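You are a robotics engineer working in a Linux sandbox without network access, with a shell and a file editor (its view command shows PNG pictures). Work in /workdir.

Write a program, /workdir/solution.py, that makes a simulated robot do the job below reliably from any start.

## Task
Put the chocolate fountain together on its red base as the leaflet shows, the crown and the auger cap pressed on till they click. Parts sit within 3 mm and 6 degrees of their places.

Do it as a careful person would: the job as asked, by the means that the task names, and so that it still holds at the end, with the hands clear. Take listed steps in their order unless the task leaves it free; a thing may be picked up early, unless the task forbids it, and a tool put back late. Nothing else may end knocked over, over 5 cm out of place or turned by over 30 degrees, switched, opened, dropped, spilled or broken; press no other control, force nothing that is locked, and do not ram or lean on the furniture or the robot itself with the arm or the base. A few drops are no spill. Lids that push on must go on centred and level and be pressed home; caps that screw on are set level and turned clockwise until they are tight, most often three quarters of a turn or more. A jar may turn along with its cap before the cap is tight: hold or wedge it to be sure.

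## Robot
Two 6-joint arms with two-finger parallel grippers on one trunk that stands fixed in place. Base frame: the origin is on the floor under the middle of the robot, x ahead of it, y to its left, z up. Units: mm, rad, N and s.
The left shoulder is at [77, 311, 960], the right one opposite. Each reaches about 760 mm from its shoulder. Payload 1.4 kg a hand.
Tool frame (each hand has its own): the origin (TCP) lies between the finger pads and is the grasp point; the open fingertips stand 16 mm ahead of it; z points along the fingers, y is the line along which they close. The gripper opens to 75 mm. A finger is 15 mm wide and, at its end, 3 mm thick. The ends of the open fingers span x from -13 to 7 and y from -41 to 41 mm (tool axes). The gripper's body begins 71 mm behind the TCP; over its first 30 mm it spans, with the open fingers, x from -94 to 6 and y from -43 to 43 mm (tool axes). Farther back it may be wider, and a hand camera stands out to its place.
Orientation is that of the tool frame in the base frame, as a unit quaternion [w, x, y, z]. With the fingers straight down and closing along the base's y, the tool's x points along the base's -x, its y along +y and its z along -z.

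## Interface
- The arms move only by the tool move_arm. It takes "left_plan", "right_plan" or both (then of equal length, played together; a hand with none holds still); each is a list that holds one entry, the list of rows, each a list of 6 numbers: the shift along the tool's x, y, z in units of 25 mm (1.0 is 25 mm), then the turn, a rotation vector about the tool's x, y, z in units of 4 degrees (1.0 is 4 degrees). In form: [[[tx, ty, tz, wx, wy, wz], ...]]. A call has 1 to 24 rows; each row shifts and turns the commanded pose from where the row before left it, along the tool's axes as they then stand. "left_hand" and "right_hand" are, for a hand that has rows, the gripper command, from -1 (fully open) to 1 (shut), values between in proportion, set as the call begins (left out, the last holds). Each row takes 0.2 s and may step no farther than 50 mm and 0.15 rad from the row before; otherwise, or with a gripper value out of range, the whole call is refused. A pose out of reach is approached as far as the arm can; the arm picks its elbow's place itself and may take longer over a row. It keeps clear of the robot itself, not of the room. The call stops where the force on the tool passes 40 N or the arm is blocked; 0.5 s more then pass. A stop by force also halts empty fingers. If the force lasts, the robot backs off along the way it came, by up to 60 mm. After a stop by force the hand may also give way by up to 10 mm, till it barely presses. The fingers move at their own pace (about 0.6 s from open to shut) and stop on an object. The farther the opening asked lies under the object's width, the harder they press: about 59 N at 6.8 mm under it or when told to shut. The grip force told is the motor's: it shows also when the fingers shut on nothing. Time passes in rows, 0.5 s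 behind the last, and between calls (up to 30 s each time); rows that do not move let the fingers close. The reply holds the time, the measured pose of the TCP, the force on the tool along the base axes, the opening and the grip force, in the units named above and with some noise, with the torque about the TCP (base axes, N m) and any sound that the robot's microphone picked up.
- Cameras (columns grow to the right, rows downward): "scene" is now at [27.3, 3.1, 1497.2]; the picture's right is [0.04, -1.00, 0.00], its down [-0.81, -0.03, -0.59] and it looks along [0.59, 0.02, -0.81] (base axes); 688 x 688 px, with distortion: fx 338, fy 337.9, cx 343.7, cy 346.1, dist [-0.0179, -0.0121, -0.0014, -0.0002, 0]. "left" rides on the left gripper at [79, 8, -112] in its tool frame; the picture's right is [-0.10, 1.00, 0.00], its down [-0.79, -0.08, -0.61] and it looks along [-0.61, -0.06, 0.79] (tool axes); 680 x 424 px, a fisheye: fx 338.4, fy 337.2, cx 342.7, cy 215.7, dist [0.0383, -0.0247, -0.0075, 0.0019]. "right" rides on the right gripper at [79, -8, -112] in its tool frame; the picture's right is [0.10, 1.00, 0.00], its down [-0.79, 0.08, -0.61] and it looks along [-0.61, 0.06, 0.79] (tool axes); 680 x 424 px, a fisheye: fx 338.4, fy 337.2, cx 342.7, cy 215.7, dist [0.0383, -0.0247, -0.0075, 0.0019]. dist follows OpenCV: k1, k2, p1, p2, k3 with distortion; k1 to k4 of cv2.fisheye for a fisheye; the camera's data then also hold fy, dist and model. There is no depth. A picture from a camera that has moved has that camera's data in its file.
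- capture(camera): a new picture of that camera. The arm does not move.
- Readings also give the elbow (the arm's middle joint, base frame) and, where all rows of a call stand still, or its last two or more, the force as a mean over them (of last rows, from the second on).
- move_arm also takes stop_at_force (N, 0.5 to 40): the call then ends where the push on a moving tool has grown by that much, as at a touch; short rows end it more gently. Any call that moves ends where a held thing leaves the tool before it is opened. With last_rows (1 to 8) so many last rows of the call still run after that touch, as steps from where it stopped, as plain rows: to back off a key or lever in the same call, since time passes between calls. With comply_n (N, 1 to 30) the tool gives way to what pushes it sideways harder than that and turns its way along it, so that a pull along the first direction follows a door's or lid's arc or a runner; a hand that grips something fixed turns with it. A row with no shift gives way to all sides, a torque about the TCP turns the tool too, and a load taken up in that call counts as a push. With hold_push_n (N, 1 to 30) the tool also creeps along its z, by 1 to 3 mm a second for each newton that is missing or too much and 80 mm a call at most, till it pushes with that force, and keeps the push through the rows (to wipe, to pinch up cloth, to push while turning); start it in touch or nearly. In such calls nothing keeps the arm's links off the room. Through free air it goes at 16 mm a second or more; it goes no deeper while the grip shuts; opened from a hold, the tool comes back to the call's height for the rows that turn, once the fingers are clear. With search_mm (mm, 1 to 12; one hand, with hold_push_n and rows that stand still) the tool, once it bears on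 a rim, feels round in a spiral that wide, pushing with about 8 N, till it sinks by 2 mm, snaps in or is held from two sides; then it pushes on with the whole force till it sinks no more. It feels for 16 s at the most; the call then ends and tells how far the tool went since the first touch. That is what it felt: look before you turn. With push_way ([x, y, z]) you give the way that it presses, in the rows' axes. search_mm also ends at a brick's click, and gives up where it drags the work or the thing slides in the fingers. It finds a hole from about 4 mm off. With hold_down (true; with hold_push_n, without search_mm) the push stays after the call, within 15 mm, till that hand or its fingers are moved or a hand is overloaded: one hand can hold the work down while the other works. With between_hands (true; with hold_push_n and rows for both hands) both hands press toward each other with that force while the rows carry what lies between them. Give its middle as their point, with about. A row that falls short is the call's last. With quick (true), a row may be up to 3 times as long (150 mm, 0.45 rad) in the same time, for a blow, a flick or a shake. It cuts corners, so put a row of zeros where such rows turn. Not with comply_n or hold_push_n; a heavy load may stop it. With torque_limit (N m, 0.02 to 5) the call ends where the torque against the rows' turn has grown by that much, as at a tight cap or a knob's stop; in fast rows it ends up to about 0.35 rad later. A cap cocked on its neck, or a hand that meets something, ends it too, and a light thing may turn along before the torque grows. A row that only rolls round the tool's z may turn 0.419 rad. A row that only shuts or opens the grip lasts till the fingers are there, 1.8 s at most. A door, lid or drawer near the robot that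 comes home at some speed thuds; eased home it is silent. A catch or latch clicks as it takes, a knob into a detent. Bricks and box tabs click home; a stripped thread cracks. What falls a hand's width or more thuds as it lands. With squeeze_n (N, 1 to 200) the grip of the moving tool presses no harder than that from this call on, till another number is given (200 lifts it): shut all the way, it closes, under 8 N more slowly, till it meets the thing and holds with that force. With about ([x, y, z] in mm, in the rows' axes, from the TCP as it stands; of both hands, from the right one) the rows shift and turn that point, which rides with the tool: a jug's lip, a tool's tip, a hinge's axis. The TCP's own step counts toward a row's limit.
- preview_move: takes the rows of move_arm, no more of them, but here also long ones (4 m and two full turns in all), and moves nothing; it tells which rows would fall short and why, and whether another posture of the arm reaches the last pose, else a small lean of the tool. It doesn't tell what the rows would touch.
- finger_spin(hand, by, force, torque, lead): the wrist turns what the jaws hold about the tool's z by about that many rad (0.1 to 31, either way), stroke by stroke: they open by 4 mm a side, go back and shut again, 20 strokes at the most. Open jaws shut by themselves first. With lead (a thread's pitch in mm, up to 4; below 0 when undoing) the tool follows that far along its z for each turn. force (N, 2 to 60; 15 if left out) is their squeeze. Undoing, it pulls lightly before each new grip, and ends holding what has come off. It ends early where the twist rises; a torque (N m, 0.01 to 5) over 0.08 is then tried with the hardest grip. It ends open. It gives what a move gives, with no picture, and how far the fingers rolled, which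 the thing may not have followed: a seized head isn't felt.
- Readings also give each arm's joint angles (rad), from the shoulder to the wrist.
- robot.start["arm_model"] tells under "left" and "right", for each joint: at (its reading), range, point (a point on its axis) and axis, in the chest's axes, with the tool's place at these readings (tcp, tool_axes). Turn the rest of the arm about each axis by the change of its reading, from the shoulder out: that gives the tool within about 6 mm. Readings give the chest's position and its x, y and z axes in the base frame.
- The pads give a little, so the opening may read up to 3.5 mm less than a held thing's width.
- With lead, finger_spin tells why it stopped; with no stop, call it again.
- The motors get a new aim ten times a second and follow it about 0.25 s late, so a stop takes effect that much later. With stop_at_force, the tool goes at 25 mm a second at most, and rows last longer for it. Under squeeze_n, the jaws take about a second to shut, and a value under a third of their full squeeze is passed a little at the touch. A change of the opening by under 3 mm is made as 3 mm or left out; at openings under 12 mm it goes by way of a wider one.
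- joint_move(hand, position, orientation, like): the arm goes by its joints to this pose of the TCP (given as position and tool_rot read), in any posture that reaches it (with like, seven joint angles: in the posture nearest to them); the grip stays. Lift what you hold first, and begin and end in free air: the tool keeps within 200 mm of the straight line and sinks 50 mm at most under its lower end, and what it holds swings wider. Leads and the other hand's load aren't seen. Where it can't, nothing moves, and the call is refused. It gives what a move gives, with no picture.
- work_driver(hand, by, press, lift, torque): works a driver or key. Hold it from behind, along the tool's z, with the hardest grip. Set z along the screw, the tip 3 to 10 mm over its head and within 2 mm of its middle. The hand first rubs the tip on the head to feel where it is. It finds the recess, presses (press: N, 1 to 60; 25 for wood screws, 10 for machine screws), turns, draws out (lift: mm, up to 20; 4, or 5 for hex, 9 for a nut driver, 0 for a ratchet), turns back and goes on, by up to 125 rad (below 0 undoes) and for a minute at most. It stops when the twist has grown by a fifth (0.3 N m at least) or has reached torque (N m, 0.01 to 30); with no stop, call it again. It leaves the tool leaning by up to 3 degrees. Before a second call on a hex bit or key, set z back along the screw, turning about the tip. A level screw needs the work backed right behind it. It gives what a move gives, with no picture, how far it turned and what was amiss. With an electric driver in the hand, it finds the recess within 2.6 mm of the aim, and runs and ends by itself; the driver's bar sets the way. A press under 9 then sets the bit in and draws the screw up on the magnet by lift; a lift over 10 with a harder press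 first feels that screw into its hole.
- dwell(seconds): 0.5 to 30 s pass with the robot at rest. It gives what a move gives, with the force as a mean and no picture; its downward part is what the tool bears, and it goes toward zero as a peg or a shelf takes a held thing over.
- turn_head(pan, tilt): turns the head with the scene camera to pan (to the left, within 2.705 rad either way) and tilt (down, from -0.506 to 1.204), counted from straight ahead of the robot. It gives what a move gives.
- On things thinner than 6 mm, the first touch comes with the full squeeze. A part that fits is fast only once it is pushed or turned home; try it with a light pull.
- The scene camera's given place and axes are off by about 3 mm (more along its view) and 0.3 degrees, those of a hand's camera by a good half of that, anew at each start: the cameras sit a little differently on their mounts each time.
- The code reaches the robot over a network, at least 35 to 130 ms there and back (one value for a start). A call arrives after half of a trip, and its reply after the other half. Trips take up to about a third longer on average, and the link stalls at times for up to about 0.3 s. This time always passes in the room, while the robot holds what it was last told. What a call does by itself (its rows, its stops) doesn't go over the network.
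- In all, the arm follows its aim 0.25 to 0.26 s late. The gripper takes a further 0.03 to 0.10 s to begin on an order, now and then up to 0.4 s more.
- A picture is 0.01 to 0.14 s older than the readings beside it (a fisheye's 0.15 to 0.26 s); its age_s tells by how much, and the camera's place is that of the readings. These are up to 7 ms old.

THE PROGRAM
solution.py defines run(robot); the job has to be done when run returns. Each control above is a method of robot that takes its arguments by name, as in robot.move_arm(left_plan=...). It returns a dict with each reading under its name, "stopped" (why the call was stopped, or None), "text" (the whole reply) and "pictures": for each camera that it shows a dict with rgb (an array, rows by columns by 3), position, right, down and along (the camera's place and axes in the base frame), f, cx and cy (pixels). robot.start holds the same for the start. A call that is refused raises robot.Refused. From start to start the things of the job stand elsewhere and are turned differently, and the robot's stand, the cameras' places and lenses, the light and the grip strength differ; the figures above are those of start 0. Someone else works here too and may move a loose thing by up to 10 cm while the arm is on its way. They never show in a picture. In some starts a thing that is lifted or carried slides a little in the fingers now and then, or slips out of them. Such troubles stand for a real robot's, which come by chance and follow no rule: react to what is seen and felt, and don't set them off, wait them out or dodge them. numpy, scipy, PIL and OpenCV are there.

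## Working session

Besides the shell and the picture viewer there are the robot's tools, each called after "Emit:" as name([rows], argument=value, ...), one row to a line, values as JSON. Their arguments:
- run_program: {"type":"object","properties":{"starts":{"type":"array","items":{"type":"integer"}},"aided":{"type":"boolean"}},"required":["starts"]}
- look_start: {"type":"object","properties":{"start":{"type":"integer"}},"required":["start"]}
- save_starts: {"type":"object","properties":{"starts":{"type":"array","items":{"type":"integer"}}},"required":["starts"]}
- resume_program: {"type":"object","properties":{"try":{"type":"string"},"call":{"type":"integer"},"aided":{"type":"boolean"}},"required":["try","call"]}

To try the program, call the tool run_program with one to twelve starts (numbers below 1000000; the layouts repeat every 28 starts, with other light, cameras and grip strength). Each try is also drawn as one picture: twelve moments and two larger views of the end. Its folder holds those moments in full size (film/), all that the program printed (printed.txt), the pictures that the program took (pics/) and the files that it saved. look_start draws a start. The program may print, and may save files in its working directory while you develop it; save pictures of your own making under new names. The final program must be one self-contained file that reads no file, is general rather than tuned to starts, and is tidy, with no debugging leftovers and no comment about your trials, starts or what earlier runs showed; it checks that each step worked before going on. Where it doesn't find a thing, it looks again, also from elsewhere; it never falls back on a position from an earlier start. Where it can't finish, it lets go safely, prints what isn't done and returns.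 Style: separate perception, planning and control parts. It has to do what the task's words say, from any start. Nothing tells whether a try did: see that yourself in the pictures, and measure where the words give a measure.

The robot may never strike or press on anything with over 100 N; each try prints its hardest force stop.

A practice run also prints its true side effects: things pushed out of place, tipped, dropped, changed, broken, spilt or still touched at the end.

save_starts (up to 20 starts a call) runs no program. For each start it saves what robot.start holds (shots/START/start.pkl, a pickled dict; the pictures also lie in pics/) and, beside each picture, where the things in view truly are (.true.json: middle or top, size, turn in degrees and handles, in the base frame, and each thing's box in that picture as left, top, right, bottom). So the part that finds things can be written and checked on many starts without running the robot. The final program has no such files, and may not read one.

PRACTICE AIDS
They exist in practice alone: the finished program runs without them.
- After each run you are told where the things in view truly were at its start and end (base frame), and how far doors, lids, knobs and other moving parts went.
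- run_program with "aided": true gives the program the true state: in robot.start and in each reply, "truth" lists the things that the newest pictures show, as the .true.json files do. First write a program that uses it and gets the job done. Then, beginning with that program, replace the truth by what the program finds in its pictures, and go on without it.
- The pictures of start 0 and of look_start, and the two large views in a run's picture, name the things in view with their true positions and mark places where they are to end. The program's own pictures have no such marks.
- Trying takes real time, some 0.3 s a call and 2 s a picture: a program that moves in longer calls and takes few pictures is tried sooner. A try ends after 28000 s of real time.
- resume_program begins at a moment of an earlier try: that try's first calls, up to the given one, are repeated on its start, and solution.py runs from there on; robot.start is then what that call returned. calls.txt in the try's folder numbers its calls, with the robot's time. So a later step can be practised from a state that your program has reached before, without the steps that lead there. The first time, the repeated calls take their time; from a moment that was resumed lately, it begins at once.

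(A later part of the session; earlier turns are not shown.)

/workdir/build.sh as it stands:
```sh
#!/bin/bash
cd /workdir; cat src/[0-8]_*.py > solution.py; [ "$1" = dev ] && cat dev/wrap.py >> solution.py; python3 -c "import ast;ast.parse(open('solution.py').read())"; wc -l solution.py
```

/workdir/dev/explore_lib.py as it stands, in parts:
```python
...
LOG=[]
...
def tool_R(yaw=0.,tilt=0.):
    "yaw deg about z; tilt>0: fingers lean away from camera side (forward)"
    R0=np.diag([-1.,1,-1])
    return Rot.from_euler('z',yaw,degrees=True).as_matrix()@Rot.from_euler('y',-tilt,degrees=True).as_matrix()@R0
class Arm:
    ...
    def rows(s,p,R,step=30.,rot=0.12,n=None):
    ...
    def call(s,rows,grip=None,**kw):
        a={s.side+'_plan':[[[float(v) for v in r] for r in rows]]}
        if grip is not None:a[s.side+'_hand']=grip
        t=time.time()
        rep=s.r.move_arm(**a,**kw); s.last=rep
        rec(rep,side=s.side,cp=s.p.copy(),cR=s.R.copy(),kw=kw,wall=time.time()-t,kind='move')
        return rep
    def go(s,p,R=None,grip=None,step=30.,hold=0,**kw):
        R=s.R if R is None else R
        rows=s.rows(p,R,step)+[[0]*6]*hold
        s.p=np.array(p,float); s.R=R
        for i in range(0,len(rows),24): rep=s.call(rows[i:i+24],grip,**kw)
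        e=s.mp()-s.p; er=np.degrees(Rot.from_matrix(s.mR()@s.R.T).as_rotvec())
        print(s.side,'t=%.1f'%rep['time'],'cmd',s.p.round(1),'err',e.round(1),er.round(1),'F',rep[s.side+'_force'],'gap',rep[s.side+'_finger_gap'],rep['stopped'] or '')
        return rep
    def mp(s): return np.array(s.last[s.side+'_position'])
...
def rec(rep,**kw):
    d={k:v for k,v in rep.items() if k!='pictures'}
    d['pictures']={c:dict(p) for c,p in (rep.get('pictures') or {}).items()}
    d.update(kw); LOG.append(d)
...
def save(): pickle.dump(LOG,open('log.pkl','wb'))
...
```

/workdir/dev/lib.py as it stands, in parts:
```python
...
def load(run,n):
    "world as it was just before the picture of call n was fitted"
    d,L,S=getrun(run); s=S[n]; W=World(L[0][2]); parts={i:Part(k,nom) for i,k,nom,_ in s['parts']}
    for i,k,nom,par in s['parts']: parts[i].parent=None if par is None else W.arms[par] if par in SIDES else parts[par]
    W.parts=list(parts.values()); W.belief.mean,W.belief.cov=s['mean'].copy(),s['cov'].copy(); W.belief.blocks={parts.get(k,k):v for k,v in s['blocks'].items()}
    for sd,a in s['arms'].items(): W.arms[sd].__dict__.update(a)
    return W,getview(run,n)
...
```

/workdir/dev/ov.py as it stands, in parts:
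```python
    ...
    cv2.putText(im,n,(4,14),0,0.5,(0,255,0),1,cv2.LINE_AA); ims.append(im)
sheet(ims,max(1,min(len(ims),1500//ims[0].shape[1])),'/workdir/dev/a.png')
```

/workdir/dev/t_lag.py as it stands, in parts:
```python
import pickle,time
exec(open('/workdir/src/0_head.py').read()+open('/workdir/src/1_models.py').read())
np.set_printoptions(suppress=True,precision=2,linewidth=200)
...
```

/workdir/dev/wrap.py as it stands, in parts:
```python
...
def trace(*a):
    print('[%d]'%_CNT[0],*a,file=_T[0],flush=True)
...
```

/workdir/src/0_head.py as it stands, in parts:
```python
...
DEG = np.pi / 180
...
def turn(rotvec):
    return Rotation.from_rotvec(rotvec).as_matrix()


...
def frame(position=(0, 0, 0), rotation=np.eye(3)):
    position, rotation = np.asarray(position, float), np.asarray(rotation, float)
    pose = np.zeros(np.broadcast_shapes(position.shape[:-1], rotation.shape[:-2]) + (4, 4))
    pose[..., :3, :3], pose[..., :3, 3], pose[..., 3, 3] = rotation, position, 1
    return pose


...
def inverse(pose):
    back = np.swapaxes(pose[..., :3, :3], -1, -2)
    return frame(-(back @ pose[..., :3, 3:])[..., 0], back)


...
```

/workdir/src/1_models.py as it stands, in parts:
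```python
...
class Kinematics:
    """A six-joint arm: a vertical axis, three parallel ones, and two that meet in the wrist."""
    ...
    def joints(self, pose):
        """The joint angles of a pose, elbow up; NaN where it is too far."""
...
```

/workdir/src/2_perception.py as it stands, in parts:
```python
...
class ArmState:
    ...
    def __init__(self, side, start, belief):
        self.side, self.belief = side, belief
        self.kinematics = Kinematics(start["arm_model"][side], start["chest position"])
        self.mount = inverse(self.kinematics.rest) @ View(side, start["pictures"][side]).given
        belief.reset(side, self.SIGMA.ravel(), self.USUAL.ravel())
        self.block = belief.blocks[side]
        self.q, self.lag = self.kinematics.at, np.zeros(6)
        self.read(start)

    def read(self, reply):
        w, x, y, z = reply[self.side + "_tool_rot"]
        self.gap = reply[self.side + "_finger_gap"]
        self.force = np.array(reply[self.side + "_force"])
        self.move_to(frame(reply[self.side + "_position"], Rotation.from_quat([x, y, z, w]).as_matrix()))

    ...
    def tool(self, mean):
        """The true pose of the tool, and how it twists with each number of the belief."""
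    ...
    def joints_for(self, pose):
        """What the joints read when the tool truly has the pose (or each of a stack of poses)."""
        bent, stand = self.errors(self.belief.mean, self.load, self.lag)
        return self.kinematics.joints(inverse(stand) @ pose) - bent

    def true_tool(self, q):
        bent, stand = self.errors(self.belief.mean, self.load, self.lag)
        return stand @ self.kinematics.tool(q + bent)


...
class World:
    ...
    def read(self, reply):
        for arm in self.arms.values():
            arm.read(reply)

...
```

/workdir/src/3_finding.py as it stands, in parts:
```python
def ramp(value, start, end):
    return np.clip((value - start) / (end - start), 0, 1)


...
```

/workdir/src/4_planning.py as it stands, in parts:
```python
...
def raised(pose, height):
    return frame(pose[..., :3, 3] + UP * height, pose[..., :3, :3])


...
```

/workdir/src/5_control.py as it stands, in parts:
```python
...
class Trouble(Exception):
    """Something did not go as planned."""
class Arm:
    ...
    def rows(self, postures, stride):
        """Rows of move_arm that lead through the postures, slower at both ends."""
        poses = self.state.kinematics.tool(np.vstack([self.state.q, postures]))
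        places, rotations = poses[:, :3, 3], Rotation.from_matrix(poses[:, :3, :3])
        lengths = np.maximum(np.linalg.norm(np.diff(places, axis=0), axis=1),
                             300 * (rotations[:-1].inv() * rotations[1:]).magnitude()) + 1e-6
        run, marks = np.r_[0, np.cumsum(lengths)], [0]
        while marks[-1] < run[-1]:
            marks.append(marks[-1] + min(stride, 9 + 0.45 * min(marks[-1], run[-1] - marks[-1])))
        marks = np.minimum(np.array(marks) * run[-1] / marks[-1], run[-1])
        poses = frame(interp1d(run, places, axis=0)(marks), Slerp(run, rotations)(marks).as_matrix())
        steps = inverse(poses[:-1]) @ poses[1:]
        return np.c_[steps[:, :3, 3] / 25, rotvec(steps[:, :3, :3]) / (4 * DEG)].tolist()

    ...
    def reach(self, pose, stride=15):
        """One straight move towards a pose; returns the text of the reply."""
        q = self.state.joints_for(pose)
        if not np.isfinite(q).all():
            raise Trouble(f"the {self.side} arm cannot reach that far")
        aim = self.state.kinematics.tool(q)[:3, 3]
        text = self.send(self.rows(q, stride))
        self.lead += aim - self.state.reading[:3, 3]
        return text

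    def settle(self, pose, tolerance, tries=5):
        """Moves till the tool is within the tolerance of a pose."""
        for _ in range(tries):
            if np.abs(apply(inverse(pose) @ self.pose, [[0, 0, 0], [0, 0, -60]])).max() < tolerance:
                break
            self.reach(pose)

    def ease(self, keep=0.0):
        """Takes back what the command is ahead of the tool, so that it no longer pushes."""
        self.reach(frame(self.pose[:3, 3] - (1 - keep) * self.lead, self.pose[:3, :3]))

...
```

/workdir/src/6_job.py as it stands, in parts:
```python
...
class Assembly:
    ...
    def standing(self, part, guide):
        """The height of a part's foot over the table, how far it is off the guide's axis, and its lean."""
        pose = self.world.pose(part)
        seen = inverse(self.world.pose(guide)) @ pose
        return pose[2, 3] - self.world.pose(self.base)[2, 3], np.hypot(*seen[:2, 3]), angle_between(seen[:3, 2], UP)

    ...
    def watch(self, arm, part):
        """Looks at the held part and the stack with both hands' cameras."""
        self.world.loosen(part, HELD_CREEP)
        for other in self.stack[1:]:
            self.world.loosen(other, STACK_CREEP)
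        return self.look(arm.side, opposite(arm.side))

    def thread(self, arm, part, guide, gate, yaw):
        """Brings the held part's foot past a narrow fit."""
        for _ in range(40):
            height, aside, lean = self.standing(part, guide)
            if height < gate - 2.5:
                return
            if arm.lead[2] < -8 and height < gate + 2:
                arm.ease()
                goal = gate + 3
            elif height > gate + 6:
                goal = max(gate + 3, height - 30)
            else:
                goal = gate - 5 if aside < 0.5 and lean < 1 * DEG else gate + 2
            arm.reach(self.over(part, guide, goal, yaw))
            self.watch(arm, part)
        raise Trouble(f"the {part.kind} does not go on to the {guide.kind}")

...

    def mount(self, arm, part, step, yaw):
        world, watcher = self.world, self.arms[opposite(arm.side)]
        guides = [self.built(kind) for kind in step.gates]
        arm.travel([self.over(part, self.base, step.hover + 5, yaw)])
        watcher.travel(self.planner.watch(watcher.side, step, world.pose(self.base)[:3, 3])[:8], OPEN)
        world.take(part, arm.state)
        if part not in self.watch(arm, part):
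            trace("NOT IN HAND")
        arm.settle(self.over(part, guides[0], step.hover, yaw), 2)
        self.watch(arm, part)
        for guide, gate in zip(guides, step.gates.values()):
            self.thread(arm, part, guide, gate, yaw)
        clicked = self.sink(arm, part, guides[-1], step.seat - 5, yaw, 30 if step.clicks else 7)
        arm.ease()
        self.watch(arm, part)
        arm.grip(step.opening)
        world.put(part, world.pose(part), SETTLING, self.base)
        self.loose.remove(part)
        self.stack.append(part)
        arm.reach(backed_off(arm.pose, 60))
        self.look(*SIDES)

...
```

```bash
cd /workdir && sed -n '/PICK/,$p' runs/009_start0/trace.txt | cut -c1-200 | head -56
```

```text
[27] PICK basin [558.6 257.4 729.9] left tilt 45 yaw -30 -> -60 cost 0.8
[29]  travel left [526.1 278.9 799.6] yaw -29 tilt 45
[30]    see le bsn:71
[37]    see le bsn:67
[43]    see le bsn:62
[49]  grip left 0 gap 43.6 at [553.9 259.8 756.1] lead [-0.8 -0.6  0.6]
[53]    see le bsn:63
[53] MOUNT basin
[55]  travel left [578.6  69.9 870.9] yaw -58 tilt 44
[57]  travel right [394.8 -93.7 909.8] yaw 42 tilt 42
[59] h=114.0 off 0.1,1.0 ln -0.5,-1.3 lead 0.0,0.0,0.0 F 0,-0,-1 held 13.6,-0.1,23.2,45.0 | le bsn:58 bas:80 | ri bsn:57 bas:91
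[66] h=99.7 off 0.4,0.8 ln 0.1,-0.1 lead 0.7,-1.2,3.5 F -3,1,-2 held 13.7,-0.1,23.2,45.0 | le bsn:59 bas:74 | ri bsn:66 bas:92
[69] h=77.4 off 2.3,0.3 ln 0.0,-0.0 lead -0.9,-0.6,-0.4 F 1,0,-2 held 13.6,-0.1,23.2,45.0 | le bsn:58 bas:70 | ri bsn:51 bas:81
[72] h=72.9 off 0.9,0.7 ln 0.0,-0.0 lead -1.4,-1.9,-0.1 F -4,1,-1 held 13.6,-0.1,23.2,45.0 | le bsn:59 bas:73 | ri bsn:51 bas:73
[75] h=71.2 off 0.1,0.2 ln 0.1,-0.0 lead -0.2,-1.4,0.9 F 0,-0,-1 held 13.6,-0.2,23.2,45.0 | le bsn:57 !bas:45 | ri bsn:52 bas:77
[78] h=69.0 off 1.0,-1.3 ln -0.3,0.3 lead -0.6,-0.6,-2.6 F -2,1,-2 held 13.6,-0.2,23.2,45.0 | le bsn:58 bas:71 | ri !bsn:45 bas:79
[81] h=69.1 off 0.8,-1.2 ln -0.2,0.3 lead -0.8,0.2,0.3 F 1,-1,-2 held 13.6,-0.2,23.2,45.0 | le bsn:58 bas:64 | ri !bsn:45 bas:84
[84] h=69.9 off -0.4,-1.0 ln 0.1,0.1 lead -0.0,1.5,2.3 F 6,-2,-4 held 13.6,-0.2,23.2,45.0 | le bsn:60 !bas:43 | ri bsn:58 bas:84
[87] h=70.4 off -1.0,-0.6 ln 0.3,-0.0 lead 0.3,0.9,4.6 F 3,-2,-3 held 13.7,-0.2,23.2,45.0 | le bsn:59 !bas:26/s8 | ri bsn:60 bas:78
[90] h=71.3 off -1.0,0.6 ln 0.2,-0.2 lead 1.9,0.5,6.2 F -3,1,-2 held 13.6,-0.2,23.2,45.0 | le bsn:59 bas:68 | ri bsn:54 bas:77
[93] h=71.8 off -1.0,0.5 ln 0.3,-0.2 lead 3.1,-0.4,6.8 F 7,-2,-3 held 13.6,-0.2,23.2,45.0 | le bsn:59 !bas:45 | ri bsn:56 bas:76
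[96] h=71.8 off -1.0,1.0 ln 0.2,-0.2 lead 4.9,-0.8,7.9 F -0,-0,-3 held 13.6,-0.2,23.2,45.0 | le bsn:58 bas:72 | ri !bsn:45 bas:73
[99] h=71.9 off -0.8,0.6 ln 0.3,-0.1 lead 6.2,-0.4,8.2 F 4,-0,-3 held 13.7,-0.2,23.1,45.0 | le bsn:59 bas:76 | ri bsn:56 bas:65
[102] h=72.1 off -0.4,0.8 ln 0.1,-0.2 lead 7.2,-2.0,8.7 F -2,1,-2 held 13.7,-0.2,23.2,45.0 | le bsn:59 bas:73 | ri bsn:51 bas:60
[105] h=72.8 off -0.2,-0.5 ln -0.1,0.1 lead 8.2,-0.7,8.0 F 3,-1,-4 held 13.7,-0.2,23.2,45.0 | le bsn:59 bas:69 | ri !bsn:45 bas:67
[108] h=72.6 off -0.7,-0.3 ln 0.0,0.0 lead 9.2,-2.0,8.1 F -1,-0,-3 held 13.6,-0.3,23.2,45.0 | le bsn:58 bas:72 | ri bsn:51 bas:74
[111] h=73.6 off -0.0,-0.6 ln -0.1,0.1 lead 9.6,-1.3,6.9 F -4,0,-4 held 13.6,-0.3,23.2,45.0 | le bsn:56 bas:73 | ri bsn:63 bas:65
[114] h=73.7 off 0.2,-0.4 ln -0.2,0.1 lead 9.6,-1.8,5.6 F -0,-0,-2 held 13.6,-0.3,23.2,45.0 | le bsn:61 bas:58 | ri bsn:63 bas:65
[117] h=71.0 off 1.7,-0.7 ln -0.3,0.1 lead 8.9,-1.4,1.3 F -2,1,-1 held 13.6,-0.3,23.2,45.0 | le bsn:60 bas:75/s9 | ri bsn:64 bas:70
[120] h=70.4 off 1.3,-0.4 ln -0.3,0.1 lead 7.8,-1.3,3.2 F 1,0,-2 held 13.6,-0.2,23.2,45.0 | le bsn:58 bas:71 | ri bsn:56 bas:66
[123] h=70.0 off -0.2,-0.4 ln 0.1,0.1 lead 8.2,-1.5,5.5 F -2,0,-3 held 13.7,-0.2,23.2,45.0 | le bsn:56 bas:73 | ri bsn:56 bas:64
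[126] h=69.5 off 0.2,0.2 ln 0.1,0.0 lead 8.3,-2.1,1.2 F -6,2,-2 held 13.6,-0.2,23.2,45.0 | le bsn:59 !bas:45 | ri bsn:64 bas:63
[129] h=69.5 off 1.1,-0.8 ln -0.2,0.1 lead 8.2,-0.0,-2.9 F 5,-2,-2 held 13.7,-0.2,23.2,45.0 | le bsn:60 bas:74 | ri bsn:60 bas:67
[132] h=69.3 off 1.0,-0.8 ln -0.2,0.1 lead 7.9,0.1,-0.2 F 3,-1,-2 held 13.7,-0.2,23.2,45.0 | le bsn:59 bas:70 | ri bsn:62 bas:56
[135] h=69.2 off 0.6,-0.8 ln -0.2,0.1 lead 7.5,-0.4,2.9 F 2,-0,-3 held 13.7,-0.2,23.1,45.0 | le bsn:57 bas:66 | ri bsn:61 bas:63
[138] h=70.9 off -1.0,-0.0 ln 0.1,0.0 lead 9.1,-0.6,4.5 F -1,0,-3 held 13.7,-0.2,23.1,45.0 | le bsn:58 bas:70 | ri bsn:52 bas:64
[141] h=71.5 off -1.5,0.3 ln 0.2,-0.0 lead 10.7,-1.1,5.1 F 0,1,-4 held 13.7,-0.2,23.1,45.0 | le bsn:59 bas:82 | ri bsn:51 bas:66
[144] h=72.3 off -1.9,1.4 ln 0.4,-0.3 lead 12.8,-2.0,5.3 F 3,-0,-2 held 13.7,-0.2,23.1,45.0 | le bsn:57 bas:69 | ri bsn:53 bas:67
[147] h=72.3 off -1.4,1.7 ln 0.4,-0.4 lead 14.9,-3.3,5.4 F -1,-0,-2 held 13.7,-0.2,23.1,45.0 | le bsn:61 bas:79 | ri bsn:54 bas:69
[150] h=75.3 off 2.7,0.4 ln -0.5,-0.1 lead 12.8,-3.6,1.7 F 3,-1,-2 held 13.7,-0.1,23.1,45.0 | le bsn:60 bas:80 | ri bsn:64 bas:71
[153] h=74.9 off 1.1,0.1 ln -0.2,-0.0 lead 13.0,-3.6,-0.3 F 1,0,-2 held 13.7,-0.1,23.1,45.0 | le bsn:56 bas:76 | ri bsn:54 bas:70
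[156] h=73.7 off 0.7,0.4 ln -0.1,-0.1 lead 12.8,-4.1,-1.3 F -2,0,-2 held 13.7,-0.1,23.0,45.0 | le bsn:56 bas:75 | ri bsn:55 bas:74
[159] h=72.2 off -0.1,0.6 ln -0.0,-0.1 lead 13.4,-4.7,-1.3 F 1,-0,-1 held 13.7,-0.1,23.0,45.0 | le bsn:60 bas:78 | ri bsn:53 bas:74
[162] h=72.4 off -0.8,-0.3 ln 0.2,0.2 lead 14.5,-5.1,-1.2 F -1,0,-2 held 13.7,-0.1,23.1,45.0 | le bsn:60 bas:66 | ri !bsn:45 bas:76
[165] h=72.1 off -0.9,-0.2 ln 0.2,0.1 lead 15.5,-5.4,-0.6 F -1,0,-2 held 13.7,-0.1,23.1,45.0 | le bsn:57 bas:73 | ri !bsn:45 bas:80
[168] h=72.1 off -0.9,-0.2 ln 0.2,0.1 lead 16.6,-5.4,-0.1 F -1,0,-1 held 13.7,-0.1,23.1,45.0 | le bsn:58 bas:71 | ri !bsn:43 bas:80
[171] h=71.9 off 0.4,0.6 ln -0.1,-0.2 lead 16.8,-5.5,0.4 F -3,1,-2 held 13.7,-0.2,23.1,45.0 | le bsn:56 bas:69 | ri bsn:54 bas:77
[174] h=72.1 off 0.7,0.5 ln -0.1,-0.1 lead 16.8,-5.8,0.8 F -2,1,-2 held 13.7,-0.2,23.1,45.0 | le bsn:56 bas:77 | ri bsn:52 bas:74
[177] h=72.2 off 0.8,0.6 ln -0.1,-0.1 lead 16.7,-5.7,1.1 F 0,-0,-3 held 13.7,-0.2,23.1,45.0 | le bsn:56 bas:74 | ri bsn:53 bas:82
[180] h=71.0 off 0.3,-0.0 ln -0.1,0.1 lead 17.0,-5.4,2.7 F 1,-1,-2 held 13.7,-0.2,23.1,45.0 | le bsn:58 bas:74 | ri bsn:52 bas:81
[183] h=69.1 off 0.6,-0.3 ln -0.2,0.2 lead 16.7,-6.1,-0.8 F -8,2,-2 held 13.7,-0.2,23.1,45.0 | le bsn:59 bas:55 | ri bsn:61 bas:80
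[186] h=69.9 off 0.3,-0.2 ln -0.2,0.2 lead 16.6,-6.5,1.2 F 2,-1,-3 held 13.7,-0.2,23.1,45.0 | le bsn:57 bas:71 | ri bsn:60 bas:82
[186] TROUBLE in thread : the basin does not go on to the base
[186] Traceback (most recent call last):
  File "solution.py", line 1549, in run
    try: _run(rec)
```

```bash
cd /workdir && cat dev/explore_lib.py > solution.py && cat >> solution.py <<'E'
def run(robot):
    try: body(robot)
    finally: save()
def body(robot):
    np.set_printoptions(suppress=True,precision=1,linewidth=200)
    rec(robot.start,kind='start')
    R=Arm(robot,'right')
    R.go([350,-350,1010],tool_R(20,30),hold=1)
    p0=np.array([500.,-30,990]);R0=tool_R(40,50)
    R.go(p0,R0,hold=1)
    def step(d,n=None,hold=0,tag='',**kw):
        d=np.array(d,float); rows=R.rows(R.p+d,R.R,n=n)+[[0]*6]*hold; R.p=R.p+d; rep=R.call(rows,**kw); LOG[-1]['tag']=tag; return R.mp()-R.p
    def series(tag,k,*a,**kw):
        o=np.array([step(*a,tag=tag,**kw) for i in range(k)]); print(tag,'step sd',(np.diff(o[2:],axis=0).std(0)*10).round(),'sd',(o[2:].std(0)*10).round(),'mean',o[2:].mean(0))
    series('zero',10,[0,0,0])
    series('zero5',8,[0,0,0],hold=4)
    series('tiny',12,[0,0,-.02])
    for tag,d,kw in (('d1',1,{}),('d3',3,{}),('d3n6',3,dict(n=6)),('d3h3',3,dict(hold=3)),('d6',6,{}),('d6n3',6,dict(n=3)),('d6n12',6,dict(n=12)),('d3sf',3,dict(stop_at_force=30))):
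        step(p0+[0,0,10]-R.p); step([0,0,-10])
        series(tag,14,[0,0,-d],**kw)
E
```

```text
(no output)
```

Emit:
run_program(starts=[13], aided=true)

```text
start 13: the program ran to its end; ended at 192 s after 160 calls; force stops 0; side effects: none; picture: runs/010_start13/film.png
truly, at the start (base frame, mm): fountain base middle [446.0, 32.0, 772.0], turned -87.0 degrees; fountain basin middle [479.0, 234.0, 745.0], turned -88.0 degrees; fountain auger middle [492.0, -240.0, 819.0], turned -95.0 degrees; fountain tower middle [519.0, -100.0, 797.0], turned 104.0 degrees; large tier middle [312.0, 228.0, 743.0], turned -90.0 degrees; tier spacer middle [311.0, 2.0, 738.0], turned -110.0 degrees; medium tier middle [415.0, -135.0, 743.0], turned -100.0 degrees; tier spacer middle [235.0, 48.0, 738.0], turned 80.0 degrees; small tier middle [265.0, -237.0, 743.0], turned 6.0 degrees; fountain crown middle [292.0, -109.0, 742.0], turned 74.0 degrees; auger cap middle [298.0, 74.0, 742.0], turned -54.0 degrees; pump spring middle [300.0, 383.0, 768.0], turned -90.0 degrees; pump plunger middle [410.0, 363.0, 774.0], turned -90.0 degrees; peg stand middle [492.0, -240.0, 741.0], turned -95.0 degrees; pump barrel middle [500.0, 362.0, 794.0], turned -90.0 degrees; small parts board middle [300.0, 413.0, 742.0], turned -90.0 degrees
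truly, at the end (base frame, mm): fountain base middle [446.0, 32.0, 772.0], turned -87.0 degrees; fountain basin middle [479.0, 234.0, 745.0], turned -88.0 degrees; fountain auger middle [492.0, -240.0, 819.0], turned -95.0 degrees; fountain tower middle [519.0, -100.0, 797.0], turned 104.0 degrees; large tier middle [312.0, 228.0, 743.0], turned -90.0 degrees; tier spacer middle [311.0, 2.0, 738.0], turned -110.0 degrees; medium tier middle [415.0, -135.0, 743.0], turned -100.0 degrees; tier spacer middle [235.0, 48.0, 738.0], turned 80.0 degrees; small tier middle [265.0, -237.0, 743.0], turned 6.0 degrees; fountain crown middle [292.0, -109.0, 742.0], turned 74.0 degrees; auger cap middle [298.0, 74.0, 742.0], turned -54.0 degrees; leaflet middle [688.0, -5.0, 863.0], turned -86.0 degrees; peg stand middle [492.0, -240.0, 741.0], turned -95.0 degrees; pump spring middle [300.0, 383.0, 768.0], turned -90.0 degrees; pump plunger middle [410.0, 363.0, 774.0], turned -90.0 degrees; pump barrel middle [500.0, 362.0, 794.0], turned -90.0 degrees
right t=2.2 cmd [ 350. -350. 1010.] err [ 0.  -0.3  2.2] [-0.1  0.2 -0.2] F [0.4, 0.5, 0.6] gap 74.9 
right t=5.3 cmd [500. -30. 990.] err [-1.7 -2.2  0. ] [-0.1  0.3 -0.3] F [-1.9, -1.5, -0.2] gap 74.9 
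zero step sd [2. 2. 3.] sd [3. 3. 4.] mean [-1.5 -1.9  0.4]
zero5 step sd [1. 1. 1.] sd [2. 1. 1.] mean [-0.4 -0.9  1.4]
tiny step sd [0. 0. 0.] sd [0. 0. 1.] mean [-0.1 -1.1  1.5]
d1 step sd [5. 4. 6.] sd [5. 3. 6.] mean [ 0.3 -0.6  4.2]
d3 step sd [3. 3. 9.] sd [ 3.  4. 15.] mean [-0.5 -0.9  3.8]
d3n6 step sd [7. 7. 6.] sd [7. 5. 8.] mean [-1.6 -1.9  3.9]
d3h3 step sd [3. 5. 8.] sd [ 4.  4. 12.] mean [-2.7 -2.9  3.8]
d6 step sd [5. 6. 6.] sd [6. 6. 4.] mean [-2.  -2.6  3.3]
d6n3 step sd [6. 5. 7.] sd [6. 5. 5.] mean [-1.5 -2.   4.6]
d6n12 step sd [5. 5. 8.] sd [9. 7. 6.] mean [-3.5 -3.3  4.7]
d3sf step sd [5. 5. 6.] sd [3. 3. 6.] mean [-5.  -4.7  4.3]
```

```bash
cd /workdir && python3 - <<'E'
import pickle
exec(open('/workdir/src/0_head.py').read()+open('/workdir/src/1_models.py').read())
np.set_printoptions(suppress=True,precision=2,linewidth=220)
L=pickle.load(open('/workdir/runs/010_start13/log.pkl','rb'))
side='right';K=Kinematics(L[0]['arm_model'][side],L[0]['chest position']);Q=[];C=[];tags=[];P=[]
for d in L[2:]:
    w=d[side+'_tool_rot'];T=frame(d[side+'_position'],Rotation.from_quat(w[1:]+w[:1]).as_matrix())
    Q.append(K.joints(T));C.append(K.joints(frame(d['cp'],d['cR'])));tags.append(d.get('tag','')); P.append(T[:3,3]-d['cp'])
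Q=np.degrees(Q);C=np.degrees(C);P=np.array(P)
import cv2
im=np.full((1080,1480,3),255,np.uint8);n=len(Q)
for j in range(9):
    y=(Q-C)[:,j]*90 if j<6 else P[:,j-6]*10; Pt=np.c_[np.arange(n)*9+20,60+120*j-y].astype(np.int32)
    cv2.polylines(im,[Pt],False,(0,0,255) if j<6 else (255,0,0),1,cv2.LINE_AA)
    for p in Pt: cv2.circle(im,tuple(p),2,(0,0,255) if j<6 else (255,0,0),-1)
    cv2.line(im,(0,120*j+60),(1480,120*j+60),(200,200,200))
for i,t in enumerate(tags):
    if t and t!=tags[i-1]: cv2.line(im,(i*9+16,0),(i*9+16,1080),(180,180,180)); cv2.putText(im,t,(i*9+18,12),0,.45,(0,0,0))
cv2.imwrite('/workdir/dev/a.png',im)
E
```

```text
(no output)
```

View /workdir/dev/a.png

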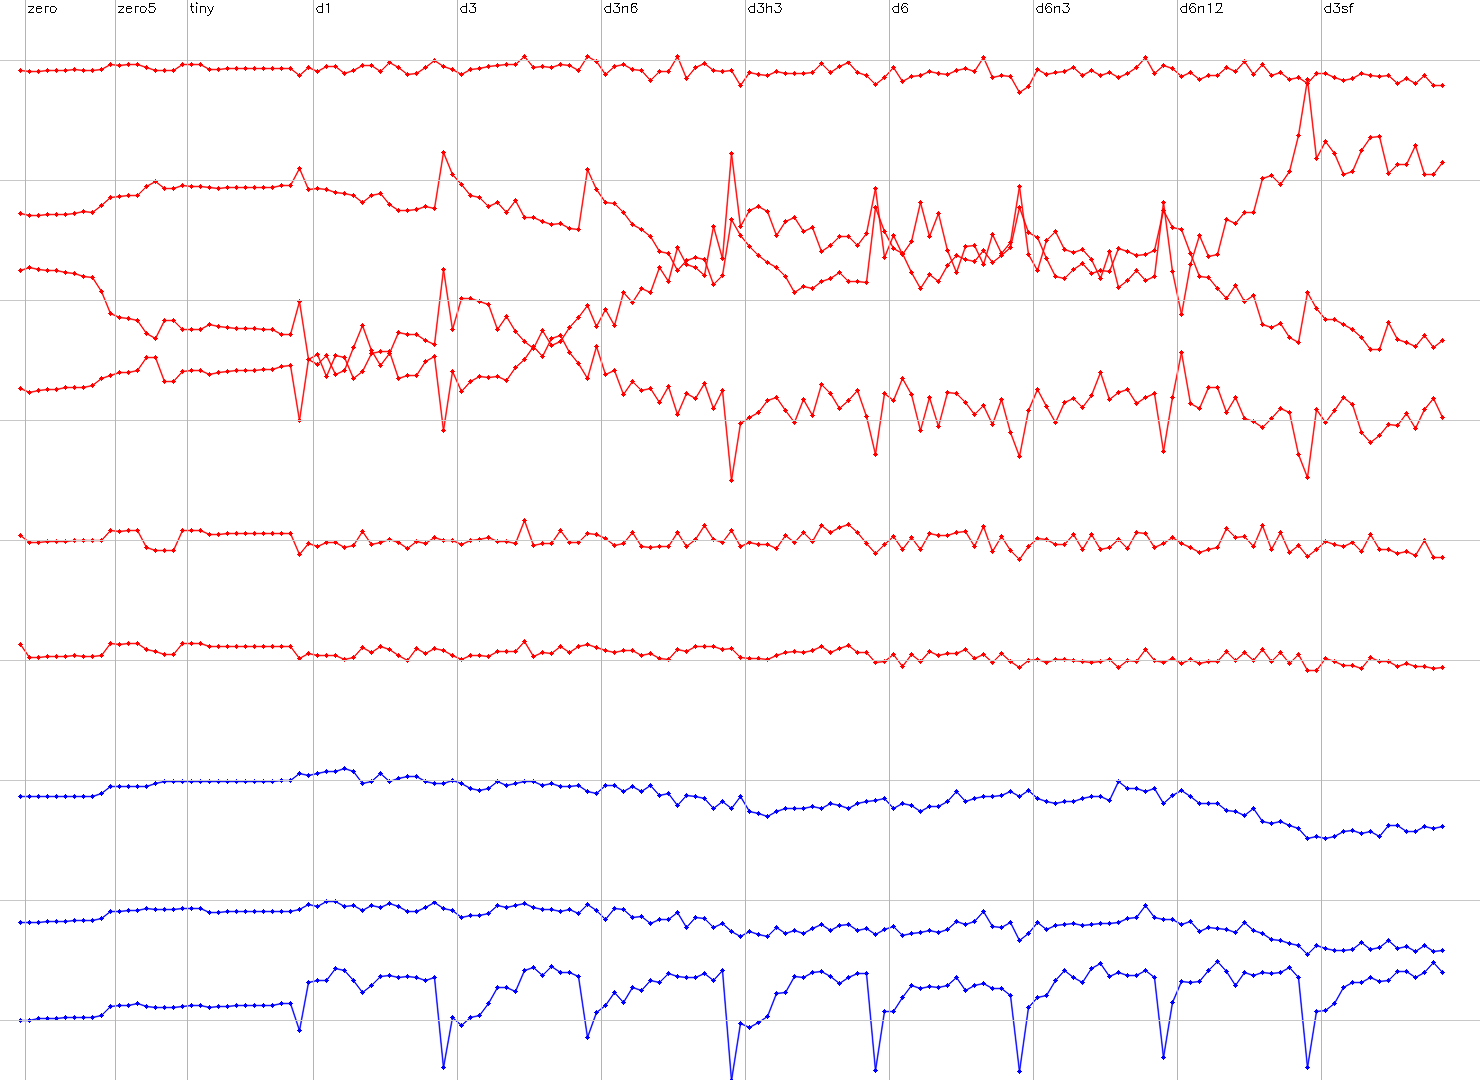

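```bash
cd /workdir; python3 - <<'E'
p='src/2_perception.py'; s=open(p).read()
s=s.replace("self.kinematics.joints(inverse(stand) @ pose) - bent","self.kinematics.joints(inverse(stand) @ pose @ inverse(self.leftover)) - bent")
s=s.replace("        return stand @ self.kinematics.tool(q + bent)\n","        return stand @ self.kinematics.tool(q + bent) @ self.leftover\n")
open(p,'w').write(s)
p='src/5_control.py'; s=open(p).read()
s=s.replace("aim = self.state.kinematics.tool(q)[:3, 3]","aim = (self.state.kinematics.tool(q) @ self.state.leftover)[:3, 3]")
s=s.replace("poses = self.state.kinematics.tool(np.vstack([self.state.q, postures]))","poses = self.state.kinematics.tool(np.vstack([self.state.q, postures])) @ self.state.leftover")
open(p,'w').write(s)
p='src/6_job.py'; s=open(p).read()
a=s.index("    def thread("); b=s.index("    def mount(")
s=s[:a]+'''    def steer(self, arm, part, guide, drop):
        """Moves the held part down by drop and on to the guide's axis; returns the text of the reply."""
        pose, line = self.world.pose(part), self.world.pose(guide)
        foot, axis = pose[:3, 3], line[:3, 2]
        goal = line[:3, 3] + axis * (foot[2] - drop - line[2, 3]) / axis[2]
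        lean = np.cross(pose[:3, 2], axis)
        righting = turn(lean * ramp(np.linalg.norm(lean), 0.4 * DEG, 1.2 * DEG))
        return arm.reach(frame(goal, righting) @ frame(-foot) @ arm.pose)

    def thread(self, arm, part, guide, gate):
        """Brings the held part's foot past a narrow fit, starting anew where it lands on the rim."""
        for _ in range(6):
            while (over := self.standing(part, guide)[0] - gate) > 12:
                self.steer(arm, part, guide, min(over - 8, 25))
                arm.lead[:] = 0
                self.watch(arm, part)
            for _ in range(14):
                height, aside, lean = self.standing(part, guide)
                if height < gate - 2.5:
                    return
                if arm.lead[2] < -7:
                    break
                over = height - gate
                self.steer(arm, part, guide, over + 4 if aside < 0.6 and over < 3.5 or over < -0.8 else
                           np.clip(over - 1.5, 0.3, 4))
                self.watch(arm, part)
            trace("REDO")
            for _ in range(6):
                if self.standing(part, guide)[0] < gate + 4:
                    arm.reach(raised(arm.pose, 8))
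            self.watch(arm, part)
        raise Trouble(f"the {part.kind} does not go on to the {guide.kind}")

    def sink(self, arm, part, guide, seat, most):
        """Lowers the held part along its guide till it clicks or the command leads by most."""
        for _ in range(40):
            over = self.standing(part, guide)[0] - seat
            if arm.lead[2] < -most:
                return False
            text = self.steer(arm, part, guide, np.clip(over - 4, 5, 14))
            self.watch(arm, part)
            if "click" in text:
                return True
        return False

'''+s[b:]
s=s.replace("self.thread(arm, part, guide, gate, yaw)","self.thread(arm, part, guide, gate)")
s=s.replace("clicked = self.sink(arm, part, guides[-1], step.seat - 5, yaw, 30 if step.clicks else 7)\n        arm.ease()\n",
"""clicked = self.sink(arm, part, guides[-1], step.seat, 60 if step.clicks else 6)
        while arm.lead[2] < -3:
            self.steer(arm, part, guides[-1], max(arm.lead[2], -10))
""")
s=s.replace("        arm.settle(self.over(part, guides[0], step.hover, yaw), 2)\n        self.watch(arm, part)\n","")
open(p,'w').write(s)
E
./build.sh dev
```

```text
1567 solution.py
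```

Emit:
run_program(starts=[0])

```text
start 0: the program ran to its end; ended at 642 s after 805 calls; force stops 0; side effects: none; picture: runs/011_start0/film.png
truly, at the start (base frame, mm): fountain base middle [582.0, 61.0, 772.0], turned -101.0 degrees; fountain basin middle [559.0, 255.0, 745.0], turned -88.0 degrees; fountain auger middle [600.0, -78.0, 819.0], turned -84.0 degrees; fountain tower middle [480.0, -79.0, 797.0], turned 113.0 degrees; large tier middle [377.0, 243.0, 743.0], turned 34.0 degrees; tier spacer middle [404.0, 116.0, 738.0], turned -105.0 degrees; medium tier middle [545.0, -193.0, 743.0], turned -179.0 degrees; tier spacer middle [338.0, -17.0, 738.0], turned 156.0 degrees; small tier middle [335.0, -162.0, 743.0], turned -55.0 degrees; fountain crown middle [442.0, -188.0, 742.0], turned 10.0 degrees; auger cap middle [428.0, -13.0, 742.0], turned -23.0 degrees; pump spring middle [400.0, 433.0, 768.0], turned -90.0 degrees; valve ball middle [400.0, 493.0, 749.0], turned -90.0 degrees; small parts board middle [400.0, 463.0, 742.0], turned -90.0 degrees; green tea towel middle [477.0, -408.0, 747.0], its own corners [[456.0, -319.0, 731.0], [415.0, -375.0, 731.0], [550.0, -487.0, 731.0], [575.0, -361.0, 732.0]], 27% lying open; pump plunger middle [510.0, 413.0, 774.0], turned -90.0 degrees
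truly, at the end (base frame, mm): fountain base middle [583.0, 61.0, 772.0], turned -101.0 degrees; fountain basin middle [583.0, 62.0, 803.0], turned -118.0 degrees; fountain auger middle [582.0, 61.0, 881.0], turned -98.0 degrees; fountain tower middle [582.0, 62.0, 869.0], turned 118.0 degrees; large tier middle [583.0, 62.0, 849.0], turned 13.0 degrees; medium tier middle [582.0, 62.0, 880.0], turned 178.0 degrees; small tier middle [583.0, 62.0, 912.0], turned 35.0 degrees; fountain crown middle [582.0, 62.0, 938.0], turned 16.0 degrees; auger cap middle [582.0, 61.0, 961.0], turned -31.0 degrees; pump spring middle [400.0, 433.0, 768.0], turned -90.0 degrees; valve ball middle [400.0, 493.0, 749.0], turned -90.0 degrees; small parts board middle [400.0, 463.0, 742.0], turned -90.0 degrees; green tea towel middle [477.0, -408.0, 747.0], its own corners [[456.0, -319.0, 731.0], [415.0, -375.0, 731.0], [550.0, -487.0, 731.0], [575.0, -361.0, 732.0]], 27% lying open; pump plunger middle [510.0, 413.0, 774.0], turned -90.0 degrees; sauce crock middle [510.0, 623.0, 782.0], turned -90.0 degrees; pump barrel middle [600.0, 412.0, 794.0], turned -90.0 degrees
wall 1099 cpu 78
```

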